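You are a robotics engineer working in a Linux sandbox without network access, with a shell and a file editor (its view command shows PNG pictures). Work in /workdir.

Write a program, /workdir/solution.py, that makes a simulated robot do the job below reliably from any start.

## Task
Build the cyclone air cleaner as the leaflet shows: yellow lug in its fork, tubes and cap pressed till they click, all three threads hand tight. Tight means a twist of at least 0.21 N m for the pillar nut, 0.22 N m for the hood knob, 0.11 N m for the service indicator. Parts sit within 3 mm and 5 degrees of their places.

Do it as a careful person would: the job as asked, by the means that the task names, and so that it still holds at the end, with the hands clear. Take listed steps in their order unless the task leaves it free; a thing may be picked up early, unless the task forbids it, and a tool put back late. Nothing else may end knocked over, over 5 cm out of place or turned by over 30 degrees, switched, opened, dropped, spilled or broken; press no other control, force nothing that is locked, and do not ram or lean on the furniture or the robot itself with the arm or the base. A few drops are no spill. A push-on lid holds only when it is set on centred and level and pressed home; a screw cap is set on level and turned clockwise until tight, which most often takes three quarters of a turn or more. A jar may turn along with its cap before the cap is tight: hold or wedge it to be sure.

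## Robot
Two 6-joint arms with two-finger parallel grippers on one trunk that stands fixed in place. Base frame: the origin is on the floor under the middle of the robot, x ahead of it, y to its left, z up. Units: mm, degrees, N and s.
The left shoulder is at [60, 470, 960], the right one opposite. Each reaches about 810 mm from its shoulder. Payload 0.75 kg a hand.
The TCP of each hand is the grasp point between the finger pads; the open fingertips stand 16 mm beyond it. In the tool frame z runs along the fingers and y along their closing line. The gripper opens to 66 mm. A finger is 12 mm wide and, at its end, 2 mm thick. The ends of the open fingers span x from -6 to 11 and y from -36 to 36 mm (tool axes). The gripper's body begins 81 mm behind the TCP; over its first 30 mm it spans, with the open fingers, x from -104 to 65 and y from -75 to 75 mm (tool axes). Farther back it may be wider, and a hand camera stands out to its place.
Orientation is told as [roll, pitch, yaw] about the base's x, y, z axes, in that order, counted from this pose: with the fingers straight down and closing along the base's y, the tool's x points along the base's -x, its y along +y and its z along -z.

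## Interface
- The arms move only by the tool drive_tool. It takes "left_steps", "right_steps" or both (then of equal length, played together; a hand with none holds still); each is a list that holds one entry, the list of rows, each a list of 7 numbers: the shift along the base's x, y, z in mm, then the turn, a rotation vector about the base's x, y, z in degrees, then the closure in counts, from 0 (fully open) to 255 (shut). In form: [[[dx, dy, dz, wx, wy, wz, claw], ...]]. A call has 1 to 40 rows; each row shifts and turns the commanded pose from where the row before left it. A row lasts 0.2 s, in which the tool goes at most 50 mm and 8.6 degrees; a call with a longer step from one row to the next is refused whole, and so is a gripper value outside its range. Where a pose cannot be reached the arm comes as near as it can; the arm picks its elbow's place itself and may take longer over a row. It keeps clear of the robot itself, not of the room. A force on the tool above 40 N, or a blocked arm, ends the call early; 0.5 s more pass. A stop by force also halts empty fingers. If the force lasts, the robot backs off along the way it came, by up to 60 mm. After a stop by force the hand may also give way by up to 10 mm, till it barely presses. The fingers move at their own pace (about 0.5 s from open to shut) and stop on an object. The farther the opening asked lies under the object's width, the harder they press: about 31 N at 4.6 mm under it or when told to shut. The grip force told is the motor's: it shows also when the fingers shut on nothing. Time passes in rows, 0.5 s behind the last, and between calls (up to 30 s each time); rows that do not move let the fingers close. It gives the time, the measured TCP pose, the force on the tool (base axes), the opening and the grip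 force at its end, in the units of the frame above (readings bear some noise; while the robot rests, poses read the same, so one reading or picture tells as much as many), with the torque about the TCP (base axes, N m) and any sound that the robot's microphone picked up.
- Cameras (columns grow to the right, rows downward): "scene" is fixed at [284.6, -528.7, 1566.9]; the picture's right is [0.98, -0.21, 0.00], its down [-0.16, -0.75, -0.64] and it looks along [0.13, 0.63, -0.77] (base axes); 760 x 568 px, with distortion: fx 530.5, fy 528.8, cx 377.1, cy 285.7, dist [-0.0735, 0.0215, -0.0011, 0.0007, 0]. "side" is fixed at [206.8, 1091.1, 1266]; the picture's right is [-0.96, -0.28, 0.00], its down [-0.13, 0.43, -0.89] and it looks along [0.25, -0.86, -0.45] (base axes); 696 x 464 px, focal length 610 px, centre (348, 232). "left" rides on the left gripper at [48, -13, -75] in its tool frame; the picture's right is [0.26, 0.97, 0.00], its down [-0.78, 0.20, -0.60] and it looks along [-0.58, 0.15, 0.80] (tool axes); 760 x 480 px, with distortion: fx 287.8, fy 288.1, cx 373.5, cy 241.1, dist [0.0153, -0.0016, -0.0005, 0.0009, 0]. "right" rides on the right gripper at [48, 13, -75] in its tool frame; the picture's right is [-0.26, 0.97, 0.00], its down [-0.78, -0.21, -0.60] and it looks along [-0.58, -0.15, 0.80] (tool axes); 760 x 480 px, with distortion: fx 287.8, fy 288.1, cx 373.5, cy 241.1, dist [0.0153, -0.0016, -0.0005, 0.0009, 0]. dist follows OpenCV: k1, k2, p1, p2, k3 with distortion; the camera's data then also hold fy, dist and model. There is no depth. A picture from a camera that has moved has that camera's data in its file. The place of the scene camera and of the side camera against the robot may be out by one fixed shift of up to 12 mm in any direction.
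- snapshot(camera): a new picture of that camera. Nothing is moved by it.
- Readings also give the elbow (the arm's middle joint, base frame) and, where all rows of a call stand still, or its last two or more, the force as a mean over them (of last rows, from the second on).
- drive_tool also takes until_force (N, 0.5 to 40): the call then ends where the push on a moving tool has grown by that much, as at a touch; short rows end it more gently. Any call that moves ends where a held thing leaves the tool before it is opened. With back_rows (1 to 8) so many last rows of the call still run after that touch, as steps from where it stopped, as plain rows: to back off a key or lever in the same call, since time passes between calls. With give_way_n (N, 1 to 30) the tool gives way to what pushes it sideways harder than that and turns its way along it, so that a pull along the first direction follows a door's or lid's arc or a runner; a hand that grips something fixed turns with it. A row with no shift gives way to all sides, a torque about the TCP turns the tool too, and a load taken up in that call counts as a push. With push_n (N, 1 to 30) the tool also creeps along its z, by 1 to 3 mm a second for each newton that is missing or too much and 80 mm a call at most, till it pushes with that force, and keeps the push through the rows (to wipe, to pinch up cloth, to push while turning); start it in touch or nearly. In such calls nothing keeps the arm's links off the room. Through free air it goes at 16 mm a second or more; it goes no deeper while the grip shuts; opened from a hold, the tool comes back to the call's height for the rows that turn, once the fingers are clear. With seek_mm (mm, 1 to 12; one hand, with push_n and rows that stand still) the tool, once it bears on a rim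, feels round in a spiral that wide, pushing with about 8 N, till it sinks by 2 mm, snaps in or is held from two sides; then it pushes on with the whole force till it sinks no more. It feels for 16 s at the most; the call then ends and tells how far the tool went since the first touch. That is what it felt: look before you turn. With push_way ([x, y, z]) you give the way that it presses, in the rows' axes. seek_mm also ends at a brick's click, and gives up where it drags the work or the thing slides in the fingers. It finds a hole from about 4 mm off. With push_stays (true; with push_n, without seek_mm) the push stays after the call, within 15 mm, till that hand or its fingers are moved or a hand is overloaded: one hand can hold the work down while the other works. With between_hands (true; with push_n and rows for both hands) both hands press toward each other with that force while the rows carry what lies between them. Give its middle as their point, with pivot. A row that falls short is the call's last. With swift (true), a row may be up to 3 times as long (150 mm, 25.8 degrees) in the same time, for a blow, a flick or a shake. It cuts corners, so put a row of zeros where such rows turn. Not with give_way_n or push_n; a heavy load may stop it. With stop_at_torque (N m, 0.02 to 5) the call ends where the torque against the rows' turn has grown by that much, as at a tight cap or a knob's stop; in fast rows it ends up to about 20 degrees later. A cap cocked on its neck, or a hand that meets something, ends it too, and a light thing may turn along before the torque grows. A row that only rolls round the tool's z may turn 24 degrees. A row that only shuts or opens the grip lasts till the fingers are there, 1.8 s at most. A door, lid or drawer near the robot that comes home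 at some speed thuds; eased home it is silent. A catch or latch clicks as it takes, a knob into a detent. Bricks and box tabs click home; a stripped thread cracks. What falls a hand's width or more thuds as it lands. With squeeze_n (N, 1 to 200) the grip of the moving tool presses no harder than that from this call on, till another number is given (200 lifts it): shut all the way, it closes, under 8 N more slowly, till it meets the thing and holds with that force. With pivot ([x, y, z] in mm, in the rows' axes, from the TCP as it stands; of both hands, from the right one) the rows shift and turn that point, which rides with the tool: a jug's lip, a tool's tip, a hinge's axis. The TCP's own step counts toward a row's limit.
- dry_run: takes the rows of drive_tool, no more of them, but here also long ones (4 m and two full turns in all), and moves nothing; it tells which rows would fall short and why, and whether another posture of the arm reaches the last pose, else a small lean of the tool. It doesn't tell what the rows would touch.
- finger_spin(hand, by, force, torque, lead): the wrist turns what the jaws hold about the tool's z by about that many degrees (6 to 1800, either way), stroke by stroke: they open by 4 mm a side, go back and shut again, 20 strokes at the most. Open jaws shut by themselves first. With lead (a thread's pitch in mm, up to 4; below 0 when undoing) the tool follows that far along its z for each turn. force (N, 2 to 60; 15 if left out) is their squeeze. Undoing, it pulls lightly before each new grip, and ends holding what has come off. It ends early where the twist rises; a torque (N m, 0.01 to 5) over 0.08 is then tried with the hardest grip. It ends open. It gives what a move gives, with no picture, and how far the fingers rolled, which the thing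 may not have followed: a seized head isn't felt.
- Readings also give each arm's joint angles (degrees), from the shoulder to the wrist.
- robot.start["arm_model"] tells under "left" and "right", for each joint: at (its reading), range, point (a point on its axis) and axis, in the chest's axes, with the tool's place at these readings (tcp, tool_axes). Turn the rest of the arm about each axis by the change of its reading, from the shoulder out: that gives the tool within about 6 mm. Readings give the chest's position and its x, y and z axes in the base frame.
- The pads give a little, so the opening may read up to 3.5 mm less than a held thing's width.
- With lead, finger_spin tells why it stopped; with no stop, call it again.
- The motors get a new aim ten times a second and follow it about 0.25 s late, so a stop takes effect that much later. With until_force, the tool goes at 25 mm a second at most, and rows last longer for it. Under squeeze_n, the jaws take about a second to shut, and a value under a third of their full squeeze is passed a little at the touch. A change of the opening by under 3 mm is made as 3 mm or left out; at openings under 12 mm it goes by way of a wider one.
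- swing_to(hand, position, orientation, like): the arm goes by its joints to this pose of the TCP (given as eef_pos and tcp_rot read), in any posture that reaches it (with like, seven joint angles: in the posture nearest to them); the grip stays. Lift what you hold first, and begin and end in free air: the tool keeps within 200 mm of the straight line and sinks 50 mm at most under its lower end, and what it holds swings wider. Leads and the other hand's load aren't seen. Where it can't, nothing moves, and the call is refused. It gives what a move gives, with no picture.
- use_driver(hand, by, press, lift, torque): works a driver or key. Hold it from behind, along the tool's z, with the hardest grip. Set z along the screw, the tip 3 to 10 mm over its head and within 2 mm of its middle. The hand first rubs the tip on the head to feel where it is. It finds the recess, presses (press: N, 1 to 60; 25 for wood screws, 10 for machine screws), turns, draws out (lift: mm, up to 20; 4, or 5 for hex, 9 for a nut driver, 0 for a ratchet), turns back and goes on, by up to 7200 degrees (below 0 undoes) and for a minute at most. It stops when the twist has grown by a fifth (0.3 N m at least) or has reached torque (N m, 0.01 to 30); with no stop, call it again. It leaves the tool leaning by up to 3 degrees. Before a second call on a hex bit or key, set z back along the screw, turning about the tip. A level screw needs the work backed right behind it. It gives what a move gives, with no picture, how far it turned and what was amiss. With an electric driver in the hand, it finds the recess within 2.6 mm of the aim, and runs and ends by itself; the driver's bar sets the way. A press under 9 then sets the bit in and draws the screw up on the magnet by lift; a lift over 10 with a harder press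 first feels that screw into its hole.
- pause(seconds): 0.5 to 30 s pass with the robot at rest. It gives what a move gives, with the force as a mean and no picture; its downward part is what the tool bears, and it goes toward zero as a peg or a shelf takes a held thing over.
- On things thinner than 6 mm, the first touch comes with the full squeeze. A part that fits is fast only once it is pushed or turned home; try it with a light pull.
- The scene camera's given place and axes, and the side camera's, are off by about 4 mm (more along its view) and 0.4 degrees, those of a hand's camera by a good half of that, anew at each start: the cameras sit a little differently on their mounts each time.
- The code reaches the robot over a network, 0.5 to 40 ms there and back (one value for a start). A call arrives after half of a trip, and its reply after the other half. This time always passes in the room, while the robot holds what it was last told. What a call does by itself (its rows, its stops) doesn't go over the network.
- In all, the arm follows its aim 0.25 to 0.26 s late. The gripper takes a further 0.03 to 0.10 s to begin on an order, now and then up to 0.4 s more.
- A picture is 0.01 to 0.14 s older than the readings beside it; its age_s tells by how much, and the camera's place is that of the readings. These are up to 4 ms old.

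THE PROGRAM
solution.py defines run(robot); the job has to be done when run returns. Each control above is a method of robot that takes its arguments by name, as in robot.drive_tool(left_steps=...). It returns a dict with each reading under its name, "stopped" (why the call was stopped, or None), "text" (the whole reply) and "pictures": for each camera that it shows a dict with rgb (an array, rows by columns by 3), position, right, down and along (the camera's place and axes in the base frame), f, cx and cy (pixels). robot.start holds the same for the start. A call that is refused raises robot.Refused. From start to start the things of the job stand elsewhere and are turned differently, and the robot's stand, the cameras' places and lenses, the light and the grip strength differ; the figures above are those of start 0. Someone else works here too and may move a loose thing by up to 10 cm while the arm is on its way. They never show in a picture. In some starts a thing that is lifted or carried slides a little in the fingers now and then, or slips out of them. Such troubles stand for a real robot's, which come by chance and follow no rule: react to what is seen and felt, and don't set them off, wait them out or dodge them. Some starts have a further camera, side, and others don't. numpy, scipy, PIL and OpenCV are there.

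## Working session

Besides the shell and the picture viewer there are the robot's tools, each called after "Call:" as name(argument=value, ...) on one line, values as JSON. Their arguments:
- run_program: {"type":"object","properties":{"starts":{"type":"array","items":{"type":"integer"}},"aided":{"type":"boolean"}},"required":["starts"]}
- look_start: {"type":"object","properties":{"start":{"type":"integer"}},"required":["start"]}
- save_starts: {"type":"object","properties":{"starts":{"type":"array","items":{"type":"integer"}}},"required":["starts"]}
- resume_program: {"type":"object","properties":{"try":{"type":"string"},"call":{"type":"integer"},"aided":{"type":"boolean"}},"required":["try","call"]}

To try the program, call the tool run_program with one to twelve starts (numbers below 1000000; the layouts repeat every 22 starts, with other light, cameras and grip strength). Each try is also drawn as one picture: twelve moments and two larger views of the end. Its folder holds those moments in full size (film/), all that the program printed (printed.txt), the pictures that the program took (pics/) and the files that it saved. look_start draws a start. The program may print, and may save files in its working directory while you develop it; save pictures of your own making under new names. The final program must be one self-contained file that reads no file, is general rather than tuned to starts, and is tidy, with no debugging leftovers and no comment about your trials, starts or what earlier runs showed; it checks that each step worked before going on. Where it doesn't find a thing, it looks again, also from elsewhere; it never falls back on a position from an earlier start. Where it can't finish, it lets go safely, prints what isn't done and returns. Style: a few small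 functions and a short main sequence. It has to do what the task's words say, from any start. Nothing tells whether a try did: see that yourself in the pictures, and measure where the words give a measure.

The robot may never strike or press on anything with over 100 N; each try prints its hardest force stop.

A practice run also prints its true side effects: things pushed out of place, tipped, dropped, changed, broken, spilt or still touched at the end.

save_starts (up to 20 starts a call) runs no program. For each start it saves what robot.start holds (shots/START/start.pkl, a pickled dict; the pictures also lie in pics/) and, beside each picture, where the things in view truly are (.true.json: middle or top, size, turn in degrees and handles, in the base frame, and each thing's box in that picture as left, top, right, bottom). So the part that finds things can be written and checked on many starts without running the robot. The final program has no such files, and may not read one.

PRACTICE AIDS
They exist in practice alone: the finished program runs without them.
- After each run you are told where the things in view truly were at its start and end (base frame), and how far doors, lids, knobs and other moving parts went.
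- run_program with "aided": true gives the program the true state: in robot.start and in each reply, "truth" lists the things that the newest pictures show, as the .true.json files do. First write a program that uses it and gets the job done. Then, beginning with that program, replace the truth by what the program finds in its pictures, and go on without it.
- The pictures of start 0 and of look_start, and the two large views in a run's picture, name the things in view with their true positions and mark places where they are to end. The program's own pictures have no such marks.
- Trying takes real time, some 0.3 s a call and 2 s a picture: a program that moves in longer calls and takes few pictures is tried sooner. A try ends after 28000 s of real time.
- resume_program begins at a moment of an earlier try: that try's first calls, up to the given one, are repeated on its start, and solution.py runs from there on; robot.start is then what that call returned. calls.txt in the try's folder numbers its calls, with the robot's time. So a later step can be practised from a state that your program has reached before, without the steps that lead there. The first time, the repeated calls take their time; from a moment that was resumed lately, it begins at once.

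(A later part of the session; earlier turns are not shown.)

```bash
cd /workdir/dev; wc -l src/*.py *.py; cat src/10_geometry.py src/20_shapes.py
```

```text
   135 src/10_geometry.py
   134 src/20_shapes.py
   170 src/30_vision.py
   147 src/40_arm.py
    86 src/50_calibrate.py
   143 src/55_find.py
   157 src/60_bench.py
   121 src/70_plan.py
    77 src/75_handle.py
    17 an1.py
    10 an2.py
     9 an3.py
    10 an4.py
    88 c0.py
    19 cam.py
     7 col.py
    74 dbg.py
    29 dims.py
    40 e.py
    17 e1.py
    10 e2.py
    32 e3.py
    10 e4.py
     9 ed.py
    47 fit1.py
    24 fit2.py
    26 fit3.py
    62 fit4.py
    10 kin.py
    22 lg.py
  1174 lib.py
     8 m1.py
    46 meas.py
     9 mk.py
    10 off.py
    10 plot.py
    20 rv.py
    30 selv.py
    50 sfm.py
    50 sv.py
    11 t1.py
    13 t2.py
    11 t3.py
     8 t_cal.py
    16 t_find.py
    20 x1.py
    23 x2.py
    36 x3.py
    12 x4.py
     5 x5.py
    26 x6.py
    54 xlib.py
  3384 total
"""Builds the cyclone air cleaner: survey the bench, then fetch, fit and check each part in the leaflet's order.

Lengths are in mm, angles in degrees, and poses are 4x4 matrices in the base frame.
"""
import itertools
from dataclasses import dataclass, field

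import cv2
import numpy as np
from numpy.linalg import inv, norm
from scipy.optimize import least_squares
from scipy.spatial.transform import Rotation

UP = np.array([0.0, 0.0, 1.0])


class Trouble(Exception):
    """A step did not go as it should."""


# ---------------------------------------------------------------- poses

def shift(x, y=None, z=None):
    """Translation by a vector or by three numbers; like the turns below, it takes arrays too."""
    v = np.asarray(x, float) if y is None else np.stack(np.broadcast_arrays(x, y, z), -1)
    pose = np.tile(np.eye(4), v.shape[:-1] + (1, 1))
    pose[..., :3, 3] = v
    return pose


def turn(axis, angle):
    a = np.radians(angle)
    i, j = {"x": (1, 2), "y": (2, 0), "z": (0, 1)}[axis]
    pose = np.tile(np.eye(4), np.shape(a) + (1, 1))
    pose[..., i, i] = pose[..., j, j] = np.cos(a)
    pose[..., j, i], pose[..., i, j] = np.sin(a), -np.sin(a)
    return pose


def twist(v):
    """The pose of three shifts and a rotation vector."""
    pose = shift(v[:3])
    pose[:3, :3] = cv2.Rodrigues(np.radians(np.array(v[3:], float)))[0]
    return pose


def between(a, b):
    """Shift and rotation vector, in base axes, that lead from pose a to pose b."""
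    return np.r_[b[:3, 3] - a[:3, 3], Rotation.from_matrix(b[:3, :3] @ a[:3, :3].T).as_rotvec(degrees=True)]


def moved(pose, step):
    """The pose after such a shift and turn."""
    return shift(pose[:3, 3]) @ twist(step) @ shift(-pose[:3, 3]) @ pose


def apply(pose, points):
    return np.asarray(points) @ np.swapaxes(pose[..., :3, :3], -1, -2) + pose[..., None, :3, 3]


def unit(v):
    return v / (norm(v, axis=-1, keepdims=True) + 1e-9)


def bearing(v):
    return np.degrees(np.arctan2(v[..., 1], v[..., 0]))


def tilt(pose):
    return np.degrees(np.arccos(np.clip(pose[..., 2, 2], -1, 1)))


def wrap(angle):
    return (angle + 180) % 360 - 180


def grid(*axes):
    """All combinations of the given values, one to a row."""
    return np.stack(np.meshgrid(*axes, indexing="ij"), -1).reshape(-1, len(axes)).astype(float)


# ---------------------------------------------------------------- kinematics (side is -1 for left, 1 for right)

DOWN = turn("y", 180)
UPPER_ARM, FOREARM, HAND = (59.55, 0, 300), 300, 199.8
REACH = 597
JOINT_LOW, JOINT_HIGH = np.array([[-100, -40, 15, -150, -98, -164], [100, 67, 165, 150, 116, 164]])


def shoulder(side):
    return np.array([60.0, -470.0 * side, 960.0])


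def links(side, q):
    """Frames of the upper arm, the forearm, the wrist and the tool."""
    q = np.moveaxis(np.asarray(q, float), -1, 0)
    upper = shift(shoulder(side)) @ turn("z", side * q[0]) @ turn("y", q[1])
    fore = upper @ shift(UPPER_ARM) @ turn("y", q[2])
    wrist = fore @ shift(0, 0, FOREARM) @ turn("z", side * q[3]) @ turn("y", q[4])
    return upper, fore, wrist, wrist @ shift(0, 0, HAND) @ turn("z", side * q[5])


def forward(side, q):
    return links(side, q)[3]


def inverse(side, pose, bend=1, reach=REACH):
    """Joint angles for tool poses, with the wrist bent down (1) or up (-1), and whether the arm can take them."""
    wrist = pose[..., :3, 3] - HAND * pose[..., :3, 2] - shoulder(side)
    far, upper = norm(wrist, axis=-1), norm(UPPER_ARM)
    d = np.clip(far, 100, upper + FOREARM - 0.5)
    kink = np.arctan2(UPPER_ARM[0], UPPER_ARM[2])
    lift = np.arccos((upper ** 2 + d ** 2 - FOREARM ** 2) / (2 * upper * d))
    q2 = np.degrees(np.arctan2(norm(wrist[..., :2], axis=-1), wrist[..., 2]) - lift - kink)
    q3 = np.degrees(np.arccos((d ** 2 - upper ** 2 - FOREARM ** 2) / (2 * upper * FOREARM)) + kink)
    m = turn("y", -q2 - q3) @ turn("z", -bearing(wrist)) @ pose
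    q = np.stack([side * bearing(wrist), q2, q3, side * bearing(bend * m[..., :2, 2]), bend * tilt(m),
                  side * bearing(bend * m[..., 2, :2] * [-1, 1])], -1)
    return q, (far < reach) & ((q > JOINT_LOW) & (q < JOINT_HIGH)).all(-1) & (abs(q[..., 4]) > 14)


def jacobian(side, q):
    """Shift and turn of the tool for one degree of each joint."""
    upper, fore, wrist, tool = (frame[:3] for frame in links(side, q))
    axes = np.array([side * UP, upper[:, 1], fore[:, 1], side * fore[:, 2], wrist[:, 1], side * tool[:, 2]])
    levers = tool[:, 3] - np.array([frame[:, 3] for frame in (upper, upper, fore, wrist, wrist, wrist)])
    return np.vstack([np.radians(np.cross(axes, levers)).T, axes.T])


def outward(side, point, lean=0, roll=0, sway=0):
    """Tool pose at a point, the fingers leaning away from the shoulder and swaying sideways."""
    facing = turn("z", bearing(np.asarray(point) - shoulder(side)))
    return shift(point) @ facing @ turn("x", sway) @ turn("y", -lean) @ turn("z", roll) @ DOWN




# ---------------------------------------------------------------- shapes of the parts

GREEN, PALE, DARK, RED, YELLOW, BLUE, BEIGE, GREY, PLEATS, HOLE, BRASS = range(11)


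def drum(colour, low, high, radius, top=None, bore=0, at=(0, 0), half=(999, 999)):
    """A solid on a part's z axis: a cylinder or cone, which may be bored through or cut to a box."""
    top = top or radius
    return (*at, (low + high) / 2, *half, (high - low) / 2, (radius + top) / 2, (top - radius) / (high - low), bore, colour)


def block(colour, low, high, half, at=(0, 0), corner=0):
    return drum(colour, low, high, norm(half) - corner, at=at, half=half)


def hole(height, radius, at, depth=8):
    return drum(HOLE, height - depth, height + 0.05, radius, at=at)


TUBE_HOLES = apply(turn("z", np.arange(0, 360, 60)), [[46, 0, 0]])[:, 0, :2]
SHAPES = {name: np.array(solids, float) for name, solids in {
    "rack": [block(PALE, 0, 18, (65, 140)), *(hole(18, 11.5, at) for at in grid((-30, 30), (6, 58, 110))),
             hole(18, 15.6, (32, -50)), hole(18, 5.5, (32, -108)),
             drum(PALE, 18, 26, 7.5, at=(-32, -50)), drum(PALE, 26, 35, 3.5, at=(-32, -50))],
    "canister": [drum(DARK, 3, 84, 70, bore=65.5), drum(GREY, 3, 7.5, 65.5), drum(GREY, 7.5, 15, 18),
                 drum(GREY, 15, 108, 4), drum(BRASS, 3, 44.5, 11, bore=6, at=(-112.5, 0)),
                 drum(DARK, 3, 61, 21, at=(110.5, 0)), hole(61, 17, (110.5, 0)), block(GREY, 0, 3, (140, 75), corner=6),
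                 *(block(YELLOW, 66, 87, (2.5, 4.5), (x, -76.5)) for x in (-10.5, 10.5))],
    "head": [drum(DARK, 0, 48, 70), drum(DARK, 48, 92, 13, bore=4.5), block(YELLOW, 1, 17, (6, 5), (0, -75)),
             *(hole(48, 11, at) for at in TUBE_HOLES)],
    "main element": [drum(BEIGE, 0, 6, 52), drum(PLEATS, 6, 60, 51), drum(BEIGE, 60, 66, 52), drum(BEIGE, 66, 84, 17, bore=4.5)],
    "hood": [drum(RED, 0, 18, 82, 62), drum(RED, 18, 36, 18, bore=4.5)],
    "safety element": [drum(BLUE, 0, 5, 26), drum(GREY, 5, 53, 25.5), drum(BLUE, 53, 58, 26, bore=4.5)],
    "cap": [drum(BLUE, 0, 14.7, 24.3)],
    "nut": [drum(BRASS, 0, 18.5, 15, bore=4), drum(GREY, 18.5, 93, 3.5), drum(GREY, 93, 107, 3.9)],
    "indicator": [drum(BRASS, 0, 8.5, 4.5), drum(DARK, 8.5, 20.5, 13.5), drum(YELLOW, 20.5, 33.5, 12.7),
                  drum(RED, 33.5, 38.2, 12.7), drum(DARK, 38.2, 43.2, 13.5), drum(DARK, 43.2, 45.2, 13.5, 11.5),
                  drum(RED, 45.2, 47.2, 5)],
    "washer": [drum(RED, 0, 5, 15, bore=4.7)],
    "knob": [drum(DARK, 0, 19, 18), drum(DARK, 19, 22, 18, 15)],
    "tube": [drum(PALE, 0, 1.3, 9.7, 11, bore=8.2), drum(PALE, 1.3, 12, 11, bore=8.2), drum(PALE, 12, 46, 13.5, bore=11)],
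}.items()}


def outside(solids, offsets):
    """How far points, given from each solid's middle, lie outside these solids."""
    half, (radius, slope, bore) = solids[:, 3:6], solids[:, 6:9].T
    beyond, r = abs(offsets) - half, np.hypot(offsets[..., 0], offsets[..., 1])
    wall = (r - radius - slope * offsets[..., 2]) / np.hypot(1, slope)
    return np.maximum.reduce([wall, np.where(bore > 0, bore - r, wall), *np.moveaxis(beyond, -1, 0)])


@dataclass(eq=False)
class Part:
    kind: str
    pose: np.ndarray
    quality: float = 0.0

    @property
    def solids(self):
        return SHAPES[self.kind]

    @property
    def height(self):
        return (self.solids[:, 2] + self.solids[:, 5]).max()

    @property
    def radius(self):
        return (norm(self.solids[:, :2], axis=1) + self.solids[:, 6] + abs(self.solids[:, 7]) * self.solids[:, 5]).max()

    @property
    def size(self):
        return np.hypot(self.radius, self.height / 2)

    @property
    def middle(self):
        return self.pose[:3, 3] + self.pose[:3, 2] * self.height / 2

    def distance(self, points):
        local = (points - self.pose[:3, 3]) @ self.pose[:3, :3]
        gaps, void = outside(self.solids, local[..., None, :] - self.solids[:, :3]), self.solids[:, -1] == HOLE
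        solid = gaps[..., ~void].min(-1)
        return np.maximum(solid, -gaps[..., void].min(-1)) if void.any() else solid

    def cast(self, eyes, rays):
        """How far each ray goes before it hits the part, and the colour there."""
        start = ((eyes - self.pose[:3, 3]) @ self.pose[:3, :3])[:, None] - self.solids[:, :3]
        way = (rays @ self.pose[:3, :3])[:, None] + 1e-7
        half, (radius, slope, bore, colour) = self.solids[:, 3:6], self.solids[:, 6:].T
        hits = [((-np.sign(way) * half - start) / way).max(-1)]
        for r, growth, sign in ((radius + slope * start[..., 2], slope * way[..., 2], -1), (bore, 0, 1)):
            a = (way[..., :2] ** 2).sum(-1) - growth ** 2
            b = (way * start)[..., :2].sum(-1) - r * growth
            c = (start[..., :2] ** 2).sum(-1) - r ** 2
            hits.append((sign * np.sqrt(np.maximum(b * b - a * c, 0)) - b) / a)
        hits = np.array(hits)
        hits = np.where((outside(self.solids, start + hits[..., None] * way) < 0.01) & (hits > 0), hits, np.inf).min(0)
        return hits.min(1), colour[hits.argmin(1)]

    def outline(self, eye):
        """Points on the rims and flanks of the part as seen from the eye, and the outline's direction at each."""
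        points, tangents = [], []
        eye = apply(inv(self.pose), eye)[0]
        pitch = 2 + self.size / 20
        for x, y, z, hx, hy, hz, radius, slope, bore, _ in self.solids:
            for r, dz in {(radius - slope * hz, -hz), (radius + slope * hz, hz), (bore, -hz), (bore, hz)}:
                if r > 0:
                    angle = np.linspace(0.1, 0.1 + 2 * np.pi, int(6 * r / pitch) + 9)
                    rim = np.c_[np.clip(r * np.cos(angle), -hx, hx), np.clip(r * np.sin(angle), -hy, hy), 0 * angle]
                    points.append(rim[1:] + [x, y, z + dz])
                    tangents.append(np.roll(rim[1:], -1, 0) - rim[:-1])
            sine = (radius + slope * (eye[2] - z)) / np.hypot(eye[0] - x, eye[1] - y)
            if abs(sine) < 1 and radius < hx and hz > 1.2:
                for angle in np.arctan2(eye[1] - y, eye[0] - x) + np.arccos(sine) * np.array([-1, 1]):
                    out = np.array([np.cos(angle), np.sin(angle), 0])
                    along = np.linspace(-hz, hz, int(2 * hz / pitch) + 3)[1:-1, None]
                    points.append([x, y, z] + radius * out + along * (UP + slope * out))
                    tangents.append(0 * along + UP + slope * out)
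        return apply(self.pose, np.vstack(points)), np.vstack(tangents) @ self.pose[:3, :3].T


def cast(parts, eyes, rays):
    """Distance to the first part on each ray and its colour; the bench's colour where there is none."""
    eyes, rays = np.broadcast_arrays(eyes, rays)
    depth, colour = np.full(len(rays), np.inf), np.full(len(rays), GREEN)
    for part in parts:
        k = np.flatnonzero(norm(np.cross(part.middle - eyes, rays), axis=1) < part.size)
        if len(k):
            far, shade = part.cast(eyes[k], rays[k])
            colour[k] = np.where(far < depth[k], shade, colour[k])
            depth[k] = np.minimum(far, depth[k])
    return depth, colour
```

```bash
cd /workdir/dev; cat src/30_vision.py src/40_arm.py
```

```text
# ---------------------------------------------------------------- pictures

MOUNTS = {"left": (48, -13, -75, -31.174, -23.975, 72.481), "right": (48, 13, -75, -25.718, -33.359, 100.843)}
# Cross sections of a finger in the tool frame: z, least and greatest x, inner and outer y counted from the pad.
FINGER = np.array([(16, -1.4, 8.6, 0, 2.5), (-40, -15, 20, 5, 21), (-56, -21, 27, 6, 30), (-81, -22, 27, 0, 42)])


def ramp(value, zero, one):
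    return np.clip((value - zero) / (one - zero), 0, 1)


def colour_table():
    """For every white-balanced colour, in steps of four, how well it passes for each of the parts' colours."""
    steps = np.arange(2, 256, 4)
    hue, vivid, bright = cv2.cvtColor(grid(steps, steps, steps)[None].astype(np.float32), cv2.COLOR_RGB2HSV)[0].T
    vivid = vivid * bright / (bright + 12)

    def near(centre, width):
        return ramp(abs(wrap(hue - centre)), width + 8, width - 4)

    green = near(150, 26) * ramp(vivid, 0.12, 0.22) * ramp(bright, 25, 60)
    grey = ramp(vivid, 0.36, 0.22) * (1 - green)
    beige = np.maximum(near(46, 18) * ramp(vivid, 0.05, 0.16) * ramp(bright, 50, 90), 0.8 * grey * ramp(bright, 160, 200))
    return np.stack([green, grey * ramp(bright, 60, 120), ramp(vivid, 0.45, 0.3) * (1 - green) * ramp(bright, 175, 115),
                     near(4, 16) * ramp(vivid, 0.28, 0.42), near(50, 20) * ramp(vivid, 0.28, 0.42),
                     near(215, 16) * ramp(vivid, 0.28, 0.42), beige, grey, 1 - green, 0.7 * (1 - green),
                     near(68, 40) * ramp(vivid, 0.25, 0.4)], -1).reshape(64, 64, 64, -1).astype(np.float32)


COLOURS = colour_table()


class View:
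    """A picture from a hand camera, white-balanced on the bench's green."""

    def __init__(self, arm, picture):
        self.arm, self.read, self.gap = arm, arm.read, arm.gap
        self.rgb = np.asarray(picture["rgb"], np.uint8)
        self.focal = np.array([picture["f"], picture.get("fy", picture["f"])])
        self.centre = np.array([picture["cx"], picture["cy"]])
        self.lens = np.array(picture.get("dist", np.zeros(5)), float)
        self.locate()
        self.fingers = np.zeros(self.rgb.shape[:2] + (2,), np.uint8)
        for k, side in enumerate((-1, 1)):
            corners = np.vstack([grid(row[1:3], side * (row[3:] + self.gap / 2), row[:1]) for row in FINGER[:3]])
            outline = cv2.convexHull(self.project(apply(self.tool, corners)).astype(np.int32))
            mask = cv2.fillConvexPoly(np.zeros(self.rgb.shape[:2], np.uint8), outline, 1)
            self.fingers[..., k] = cv2.dilate(mask, np.ones((7, 7)))
        self.free = 1 - self.fingers.max(-1)
        seen = self.rgb[::4, ::4][self.free[::4, ::4] > 0]
        bench = seen[(seen[:, 1] > 1.15 * seen[:, 0]) & (seen[:, 1] > 1.03 * seen[:, 2]) & (seen[:, 1] > 80)]
        if len(bench) > 1500:
            arm.gain = [109, 165, 140] / np.median(bench, 0)
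        self.gain, self.smooth = arm.gain, cv2.GaussianBlur(self.rgb, (0, 0), 0.7)

    def colours(self, rgb):
        white = ramp(rgb.min(-1, keepdims=True).astype(np.float32), 215, 245)
        index = np.minimum(rgb * (white + (1 - white) * self.gain.astype(np.float32)), 255).astype(np.uint8) >> 2
        return COLOURS[index[..., 0], index[..., 1], index[..., 2]]

    def shows(self, points):
        """Which points are in the picture and not behind a finger."""
        pixels = self.project(points)
        sideways = ((points - self.tool[:3, 3]) @ self.tool[:3, 1])[..., None] * [-1, 1]
        behind = np.maximum(sideways, MOUNTS[self.arm.name][1] * np.array([-1, 1]) - 8) > self.gap / 2 + 2
        hidden = (behind & (sample(self.fingers, pixels) > 0)).any(-1)
        return ((pixels > 6) & (pixels < np.array(self.rgb.shape[1::-1]) - 7)).all(-1) & ~hidden

    def locate(self):
        self.tool = forward(self.arm.side, self.read + self.arm.offset)
        self.pose = self.tool @ self.arm.mount
        self.eye = self.pose[:3, 3]

    def sensitivity(self):
        """Shift and turn of this camera for a unit of each joint offset and mount error of both arms."""
        joints = jacobian(self.arm.side, self.read + self.arm.offset)
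        joints[:3] += np.radians(np.cross(joints[3:].T, self.eye - self.tool[:3, 3])).T
        own = np.c_[joints, np.kron(np.eye(2), self.tool[:3, :3])]
        return np.c_[own * (self.arm.side < 0), own * (self.arm.side > 0)]

    def project(self, points):
        x, y, z = np.moveaxis((points - self.eye) @ self.pose[:3, :3], -1, 0)
        z = np.maximum(z, 0.4 * np.hypot(x, y) + 1e-6)
        x, y, (k1, k2, p1, p2, k3) = x / z, y / z, self.lens
        r = x * x + y * y
        scale = 1 + r * (k1 + r * (k2 + r * k3)) + 2 * (p1 * y + p2 * x)
        scale = np.where(r < 3, scale, 1)
        return np.stack([x * scale + p2 * r, y * scale + p1 * r], -1) * self.focal + self.centre

    def rays(self, pixels):
        """Sight lines in the camera's own frame."""
        matrix = np.vstack([np.c_[np.diag(self.focal), self.centre], UP])
        flat = cv2.undistortPoints(np.array(pixels, float).reshape(-1, 1, 2), matrix, self.lens)[:, 0]
        return unit(np.c_[flat, np.ones(len(flat))])


def sample(image, pixels):
    """The image's values at pixel positions of any array shape; zero outside."""
    flat = pixels.reshape(-1, 2).astype(np.float32)
    rows = np.resize(flat, (len(flat) // 1024 + 1, 1024, 2))
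    values = cv2.remap(image, rows, None, cv2.INTER_LINEAR).reshape((-1,) + image.shape[2:])
    return values[:len(flat)].reshape(pixels.shape[:-1] + image.shape[2:])


def edges(view, part, others, reach):
    """Look for the part's outline up to `reach` mm from where it is expected.

    Gives the visible outline points, their normals in pixels per mm, the pixels to the best edge along each normal,
    how convincing that edge is, and how convincing it could be.
    """
    points, tangents = part.outline(view.eye)
    keep = view.shows(points)
    points, tangents = points[keep], tangents[keep]
    far, rays = norm(points - view.eye, axis=1), unit(points - view.eye)
    keep = cast([part, *others], view.eye, rays)[0] > far - 1.5
    points, normals = points[keep], unit(np.cross(rays, tangents))[keep]
    pixels = view.project(points)
    across = view.project(points + normals) - pixels
    scale = norm(across, axis=1, keepdims=True)
    a, b = (cast([part, *others], view.eye, unit(points + side * normals / scale - view.eye))[1] for side in (-1.5, 1.5))
    span = int(np.clip(reach * view.focal[0] / norm(part.middle - view.eye), 2, 24))
    steps = np.arange(-span - 2, span + 3)
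    rgb = sample(view.smooth, pixels[:, None] + steps[:, None] * (across / scale)[:, None]).astype(np.float32)
    slope = norm(rgb[:, 2:] - rgb[:, :-2], axis=-1)
    before, here, after = slope[:, :-2], slope[:, 1:-1], slope[:, 2:]
    n, like = np.arange(len(points)), view.colours(rgb)
    like_a, like_b = like[n, :, a], like[n, :, b]
    neutral = np.isin([a, b], (PALE, DARK, BEIGE, GREY, PLEATS, HOLE)).all(0)
    plain = (a == b) | neutral
    change = (like_a - like_b)[:, :-4] - (like_a - like_b)[:, 4:]
    own = np.where((a != GREEN)[:, None], like_a[:, :-4], like_b[:, 4:])
    fitting = np.where(plain[:, None], 0.1 + 0.4 * np.maximum(like_a[:, :-4], like_b[:, 4:]),
                       0.1 + 0.3 * own + 0.6 * np.clip(change / 1.6, 0, 1) * (0.3 + 0.7 * own))
    merit = fitting * here ** 2 / (here ** 2 + 200) * ((here >= before) & (here > after))
    best = (merit * np.exp(-0.5 * (steps[2:-2] / span) ** 2)).argmax(1)
    offset = best - span + ((after - before) / (2 * np.maximum(2 * here - before - after, 1e-3)))[n, best].clip(-1, 1)
    return points, normals * scale, offset, merit[n, best], np.where(plain, 0.5, 1)


def leverage(points, normals, centre):
    """Pixels by which outline points move for a shift and a turn about the centre."""
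    return np.c_[normals, np.radians(np.cross(points - centre, normals))]


def solve(slopes, offsets, weights, stiffness, drift, soft):
    """Robust least-squares step, held back by a prior of this stiffness from which the unknowns have drifted."""
    step = np.zeros(slopes.shape[1])
    for scale in (4, 2, 1.4, 1, 1, 1):
        pull = slopes.T * weights / (1 + ((offsets - slopes @ step) / (scale * soft)) ** 2) ** 2
        step = np.linalg.solve(pull @ slopes + stiffness, pull @ offsets - stiffness @ drift)
    return step


def fit(guess, views, others=(), spread=(30, 30, 1, 1, 1, 30), axes=np.eye(3), reaches=(8, 5, 3, 1.5, 1)):
    """Move a part till its outline lies on the pictures' edges; `spread` tells how far off it may be in these axes."""
    part = Part(guess.kind, guess.pose)
    frame = np.kron(np.eye(2), axes)
    stiffness, drift = frame / np.square(spread) @ frame.T, np.zeros(6)
    for reach in reaches:
        points, normals, offsets, merit, best = map(np.concatenate, zip(*(edges(v, part, others, reach) for v in views)))
        if len(points) < 12:
            return Part(guess.kind, guess.pose)
        slopes = leverage(points, normals, part.middle)
        soft = np.maximum(0.4 * reach * norm(normals, axis=1), 1.2)
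        step = solve(slopes, offsets, merit, stiffness, drift, soft)
        part.pose, drift = shift(part.middle) @ twist(step) @ shift(-part.middle) @ part.pose, drift + step
        part.quality = (merit * np.exp(-((offsets - slopes @ step) / soft) ** 2)).sum() / (best.sum() + 10 * len(views))
    return part


# ---------------------------------------------------------------- arms

def gravity(side, q, load=0.0):
    """Joint torques (N m) from the weight of the arm and of a load (kg)."""
    upper, fore, wrist, tool = links(side, q)
    axes = jacobian(side, q)[3:].T
    joints = np.array([frame[:3, 3] for frame in (upper, upper, fore, wrist, wrist, wrist)])
    masses = ((1, 0.8, joints[1:3].mean(0)), (2, 0.7, joints[2:4].mean(0)),
              (5, 0.9, apply(tool, [-5, 0, -110])[0]), (5, load, tool[:3, 3]))
    return sum((np.arange(6) <= last) * kg * (np.cross(at - joints, -0.00981 * UP) * axes).sum(1)
               for last, kg, at in masses)


class Arm:
    """One arm. `read` is what the motors tell, `q` the true joint angles, `aim` what the motors were told."""

    def __init__(self, robot, name):
        self.robot, self.name = robot, name
        self.side = 1 if name == "right" else -1
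        self.error, self.gain = np.zeros(12), np.ones(3)
        self.slack = np.zeros((3, 6))
        self.claw, self.load = 0.0, 0.0
        self.held, self.grasp, self.heard = None, None, ""
        self.home = inverse(self.side, outward(self.side, (270, -520 * self.side, 1080)))[0]
        self.update(robot.start)
        self.aim = self.read

    @property
    def offset(self):
        return self.error[:6]

    @property
    def mount(self):
        return moved(twist(MOUNTS[self.name]), self.error[6:])

    @property
    def q(self):
        return self.read + self.offset

    @property
    def pose(self):
        return forward(self.side, self.q)

    def update(self, reply):
        told = {key[len(self.name) + 1:]: value for key, value in reply.items() if key.startswith(self.name)}
        rough = np.delete(told["joint angles"], 2)
        tool = shift(told["eef_pos"])
        tool[:3, :3] = Rotation.from_euler("xyz", told["tcp_rot"], degrees=True).as_matrix()
        weight = np.array([1, 1, 1, 2, 2, 2])
        miss = between(forward(self.side, rough), tool @ DOWN) * weight
        slope = jacobian(self.side, rough) * weight[:, None]
        self.read = rough + np.linalg.solve(slope.T @ slope + 4 * np.eye(6), slope.T @ miss)
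        self.gap = told["finger_gap"]
        self.force = np.array(told.get("mean force", told["wrist_force"]))
        self.reply, self.heard = reply, self.heard + str(reply.get("heard") or "")
        return reply

    def friction(self, q, push=0):
        """Middle and half width of the band within which each joint rests off its aim while the tool pushes down."""
        torque = gravity(self.side, q, self.load - push / 9.81)
        return torque * [0, 0.15, 0.135, 1.5, 0.7, 0], abs(torque) * [0, 0.1, 0.15, 0, 0, 0] + [0.22, 0, 0, 0.2, 0.3, 0.3]

    def within_reach(self, pose):
        """The pose, drawn in level towards the shoulder as far as the reach demands."""
        wrist = pose[:3, 3] - HAND * pose[:3, 2] - shoulder(self.side)
        excess = norm(wrist[:2]) - np.sqrt(max(REACH ** 2 - wrist[2] ** 2, 0))
        return shift(-max(excess, 0) * unit(wrist * [1, 1, 0])) @ pose

    def backed_off(self, pose, distance):
        return self.within_reach(pose @ shift(0, 0, -distance))

    def raised(self, q, rise):
        lifted = inverse(self.side, self.within_reach(shift(rise * UP) @ forward(self.side, q)))[0]
        return np.clip(q + wrap(lifted - q), JOINT_LOW, JOINT_HIGH)

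    def swing(self, q):
        """Go by the joints to these true angles."""
        aim = q - self.offset - self.friction(q)[0]
        pose = forward(self.side, aim)
        angles = Rotation.from_matrix((pose @ DOWN)[:3, :3]).as_euler("xyz", degrees=True)
        self.update(self.robot.swing_to(hand=self.name, position=pose[:3, 3].tolist(), orientation=angles.tolist(),
                                        like=np.insert(aim, 2, 0).tolist()))
        self.aim = aim

    def send(self, aims, **options):
        """Drive through a list of joint aims. Where the robot changed the aim by itself, it is set anew."""
        rows = []
        for a, b in itertools.pairwise(forward(self.side, [self.aim, *aims])):
            step = between(a, b)
            only_roll = np.allclose(a[:, 2:], b[:, 2:])
            pieces = int(max(norm(step[:3]) / 48, norm(step[3:]) / (23 if only_roll else 8.3))) + 1
            rows += [[*(step / pieces).tolist(), self.claw]] * pieces
        for first in range(0, len(rows), 40):
            self.update(self.robot.drive_tool(**{self.name + "_steps": [rows[first:first + 40]]}, **options))
            if self.reply["stopped"] or "out of reach" in self.reply["text"] or "push_n" in options:
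                self.swing(self.q)
                return False
        self.aim = aims[-1]
        return True

    def glide(self, goal, step=30, rest=0, **options):
        """Move straight to a pose, leading each joint by its friction, and learn from what is left over."""
        start, q = self.pose, self.q
        way = between(start, goal)
        count = int(max(norm(way[:3]) / step, norm(way[3:]) / 6)) + 1
        lead, sense, aims = self.aim - q, np.zeros(6, int), []
        for i in range(count):
            last, q = q, inverse(self.side, moved(start, way * (i + 1) / count), np.sign(q[4]))[0]
            q = last + wrap(q - last)
            sense = np.where(abs(q - last) > [0.04, 0.04, 0.06, 0.15, 0.1, 0.3], np.sign(q - last), sense).astype(int)
            sag, band = self.friction(q)
            lead = np.where(sense, sense * band - sag + self.slack[sense, range(6)] - self.offset, lead)
            aims.append(q + lead)
        arrived = self.send(aims + aims[-1:] * rest, **options)
        if arrived:
            self.slack[sense, range(6)] += np.clip(0.5 * (q - self.q), -0.3, 0.3) * abs(sense) * ramp(q[2], 25, 65)
        return arrived

    def settle(self, goal, within=1.0, step=30):
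        """Glide to a pose and correct until the tool is there."""
        within *= 1 + 2 * ramp(inverse(self.side, goal)[0][2], 55, 25)
        for _ in range(6):
            if not self.glide(goal, step) or norm(between(self.pose, goal) * [1, 1, 0.7, 0.7, 0.7, 0.3]) < within:
                break

    def press(self, force):
        """Lean straight down on what lies under the tool, by aiming each joint as far as it will give."""
        aim = self.read - self.friction(self.q, force)[0]
        self.send([*np.linspace(self.aim, aim, 5)[1:], aim, aim])

    def roll(self, angle, pace=20, **options):
        """Turn the tool about its own axis; clockwise from above for a positive angle."""
        angles = np.linspace(0, angle, int(abs(angle) / pace) + 2)[1:]
        return self.send(self.aim + np.outer(angles, [0, 0, 0, 0, 0, self.side]), **options)

    def grip(self, gap, **options):
        self.claw = float(np.clip(255 * (1 - gap / 66), 0, 255))
        self.send([self.aim], **options)

    def rest(self, seconds=0.5):
        self.update(self.robot.pause(seconds=seconds))

    def look(self):
        self.rest()
        return View(self, self.robot.snapshot(camera=self.name)["pictures"][self.name])
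```

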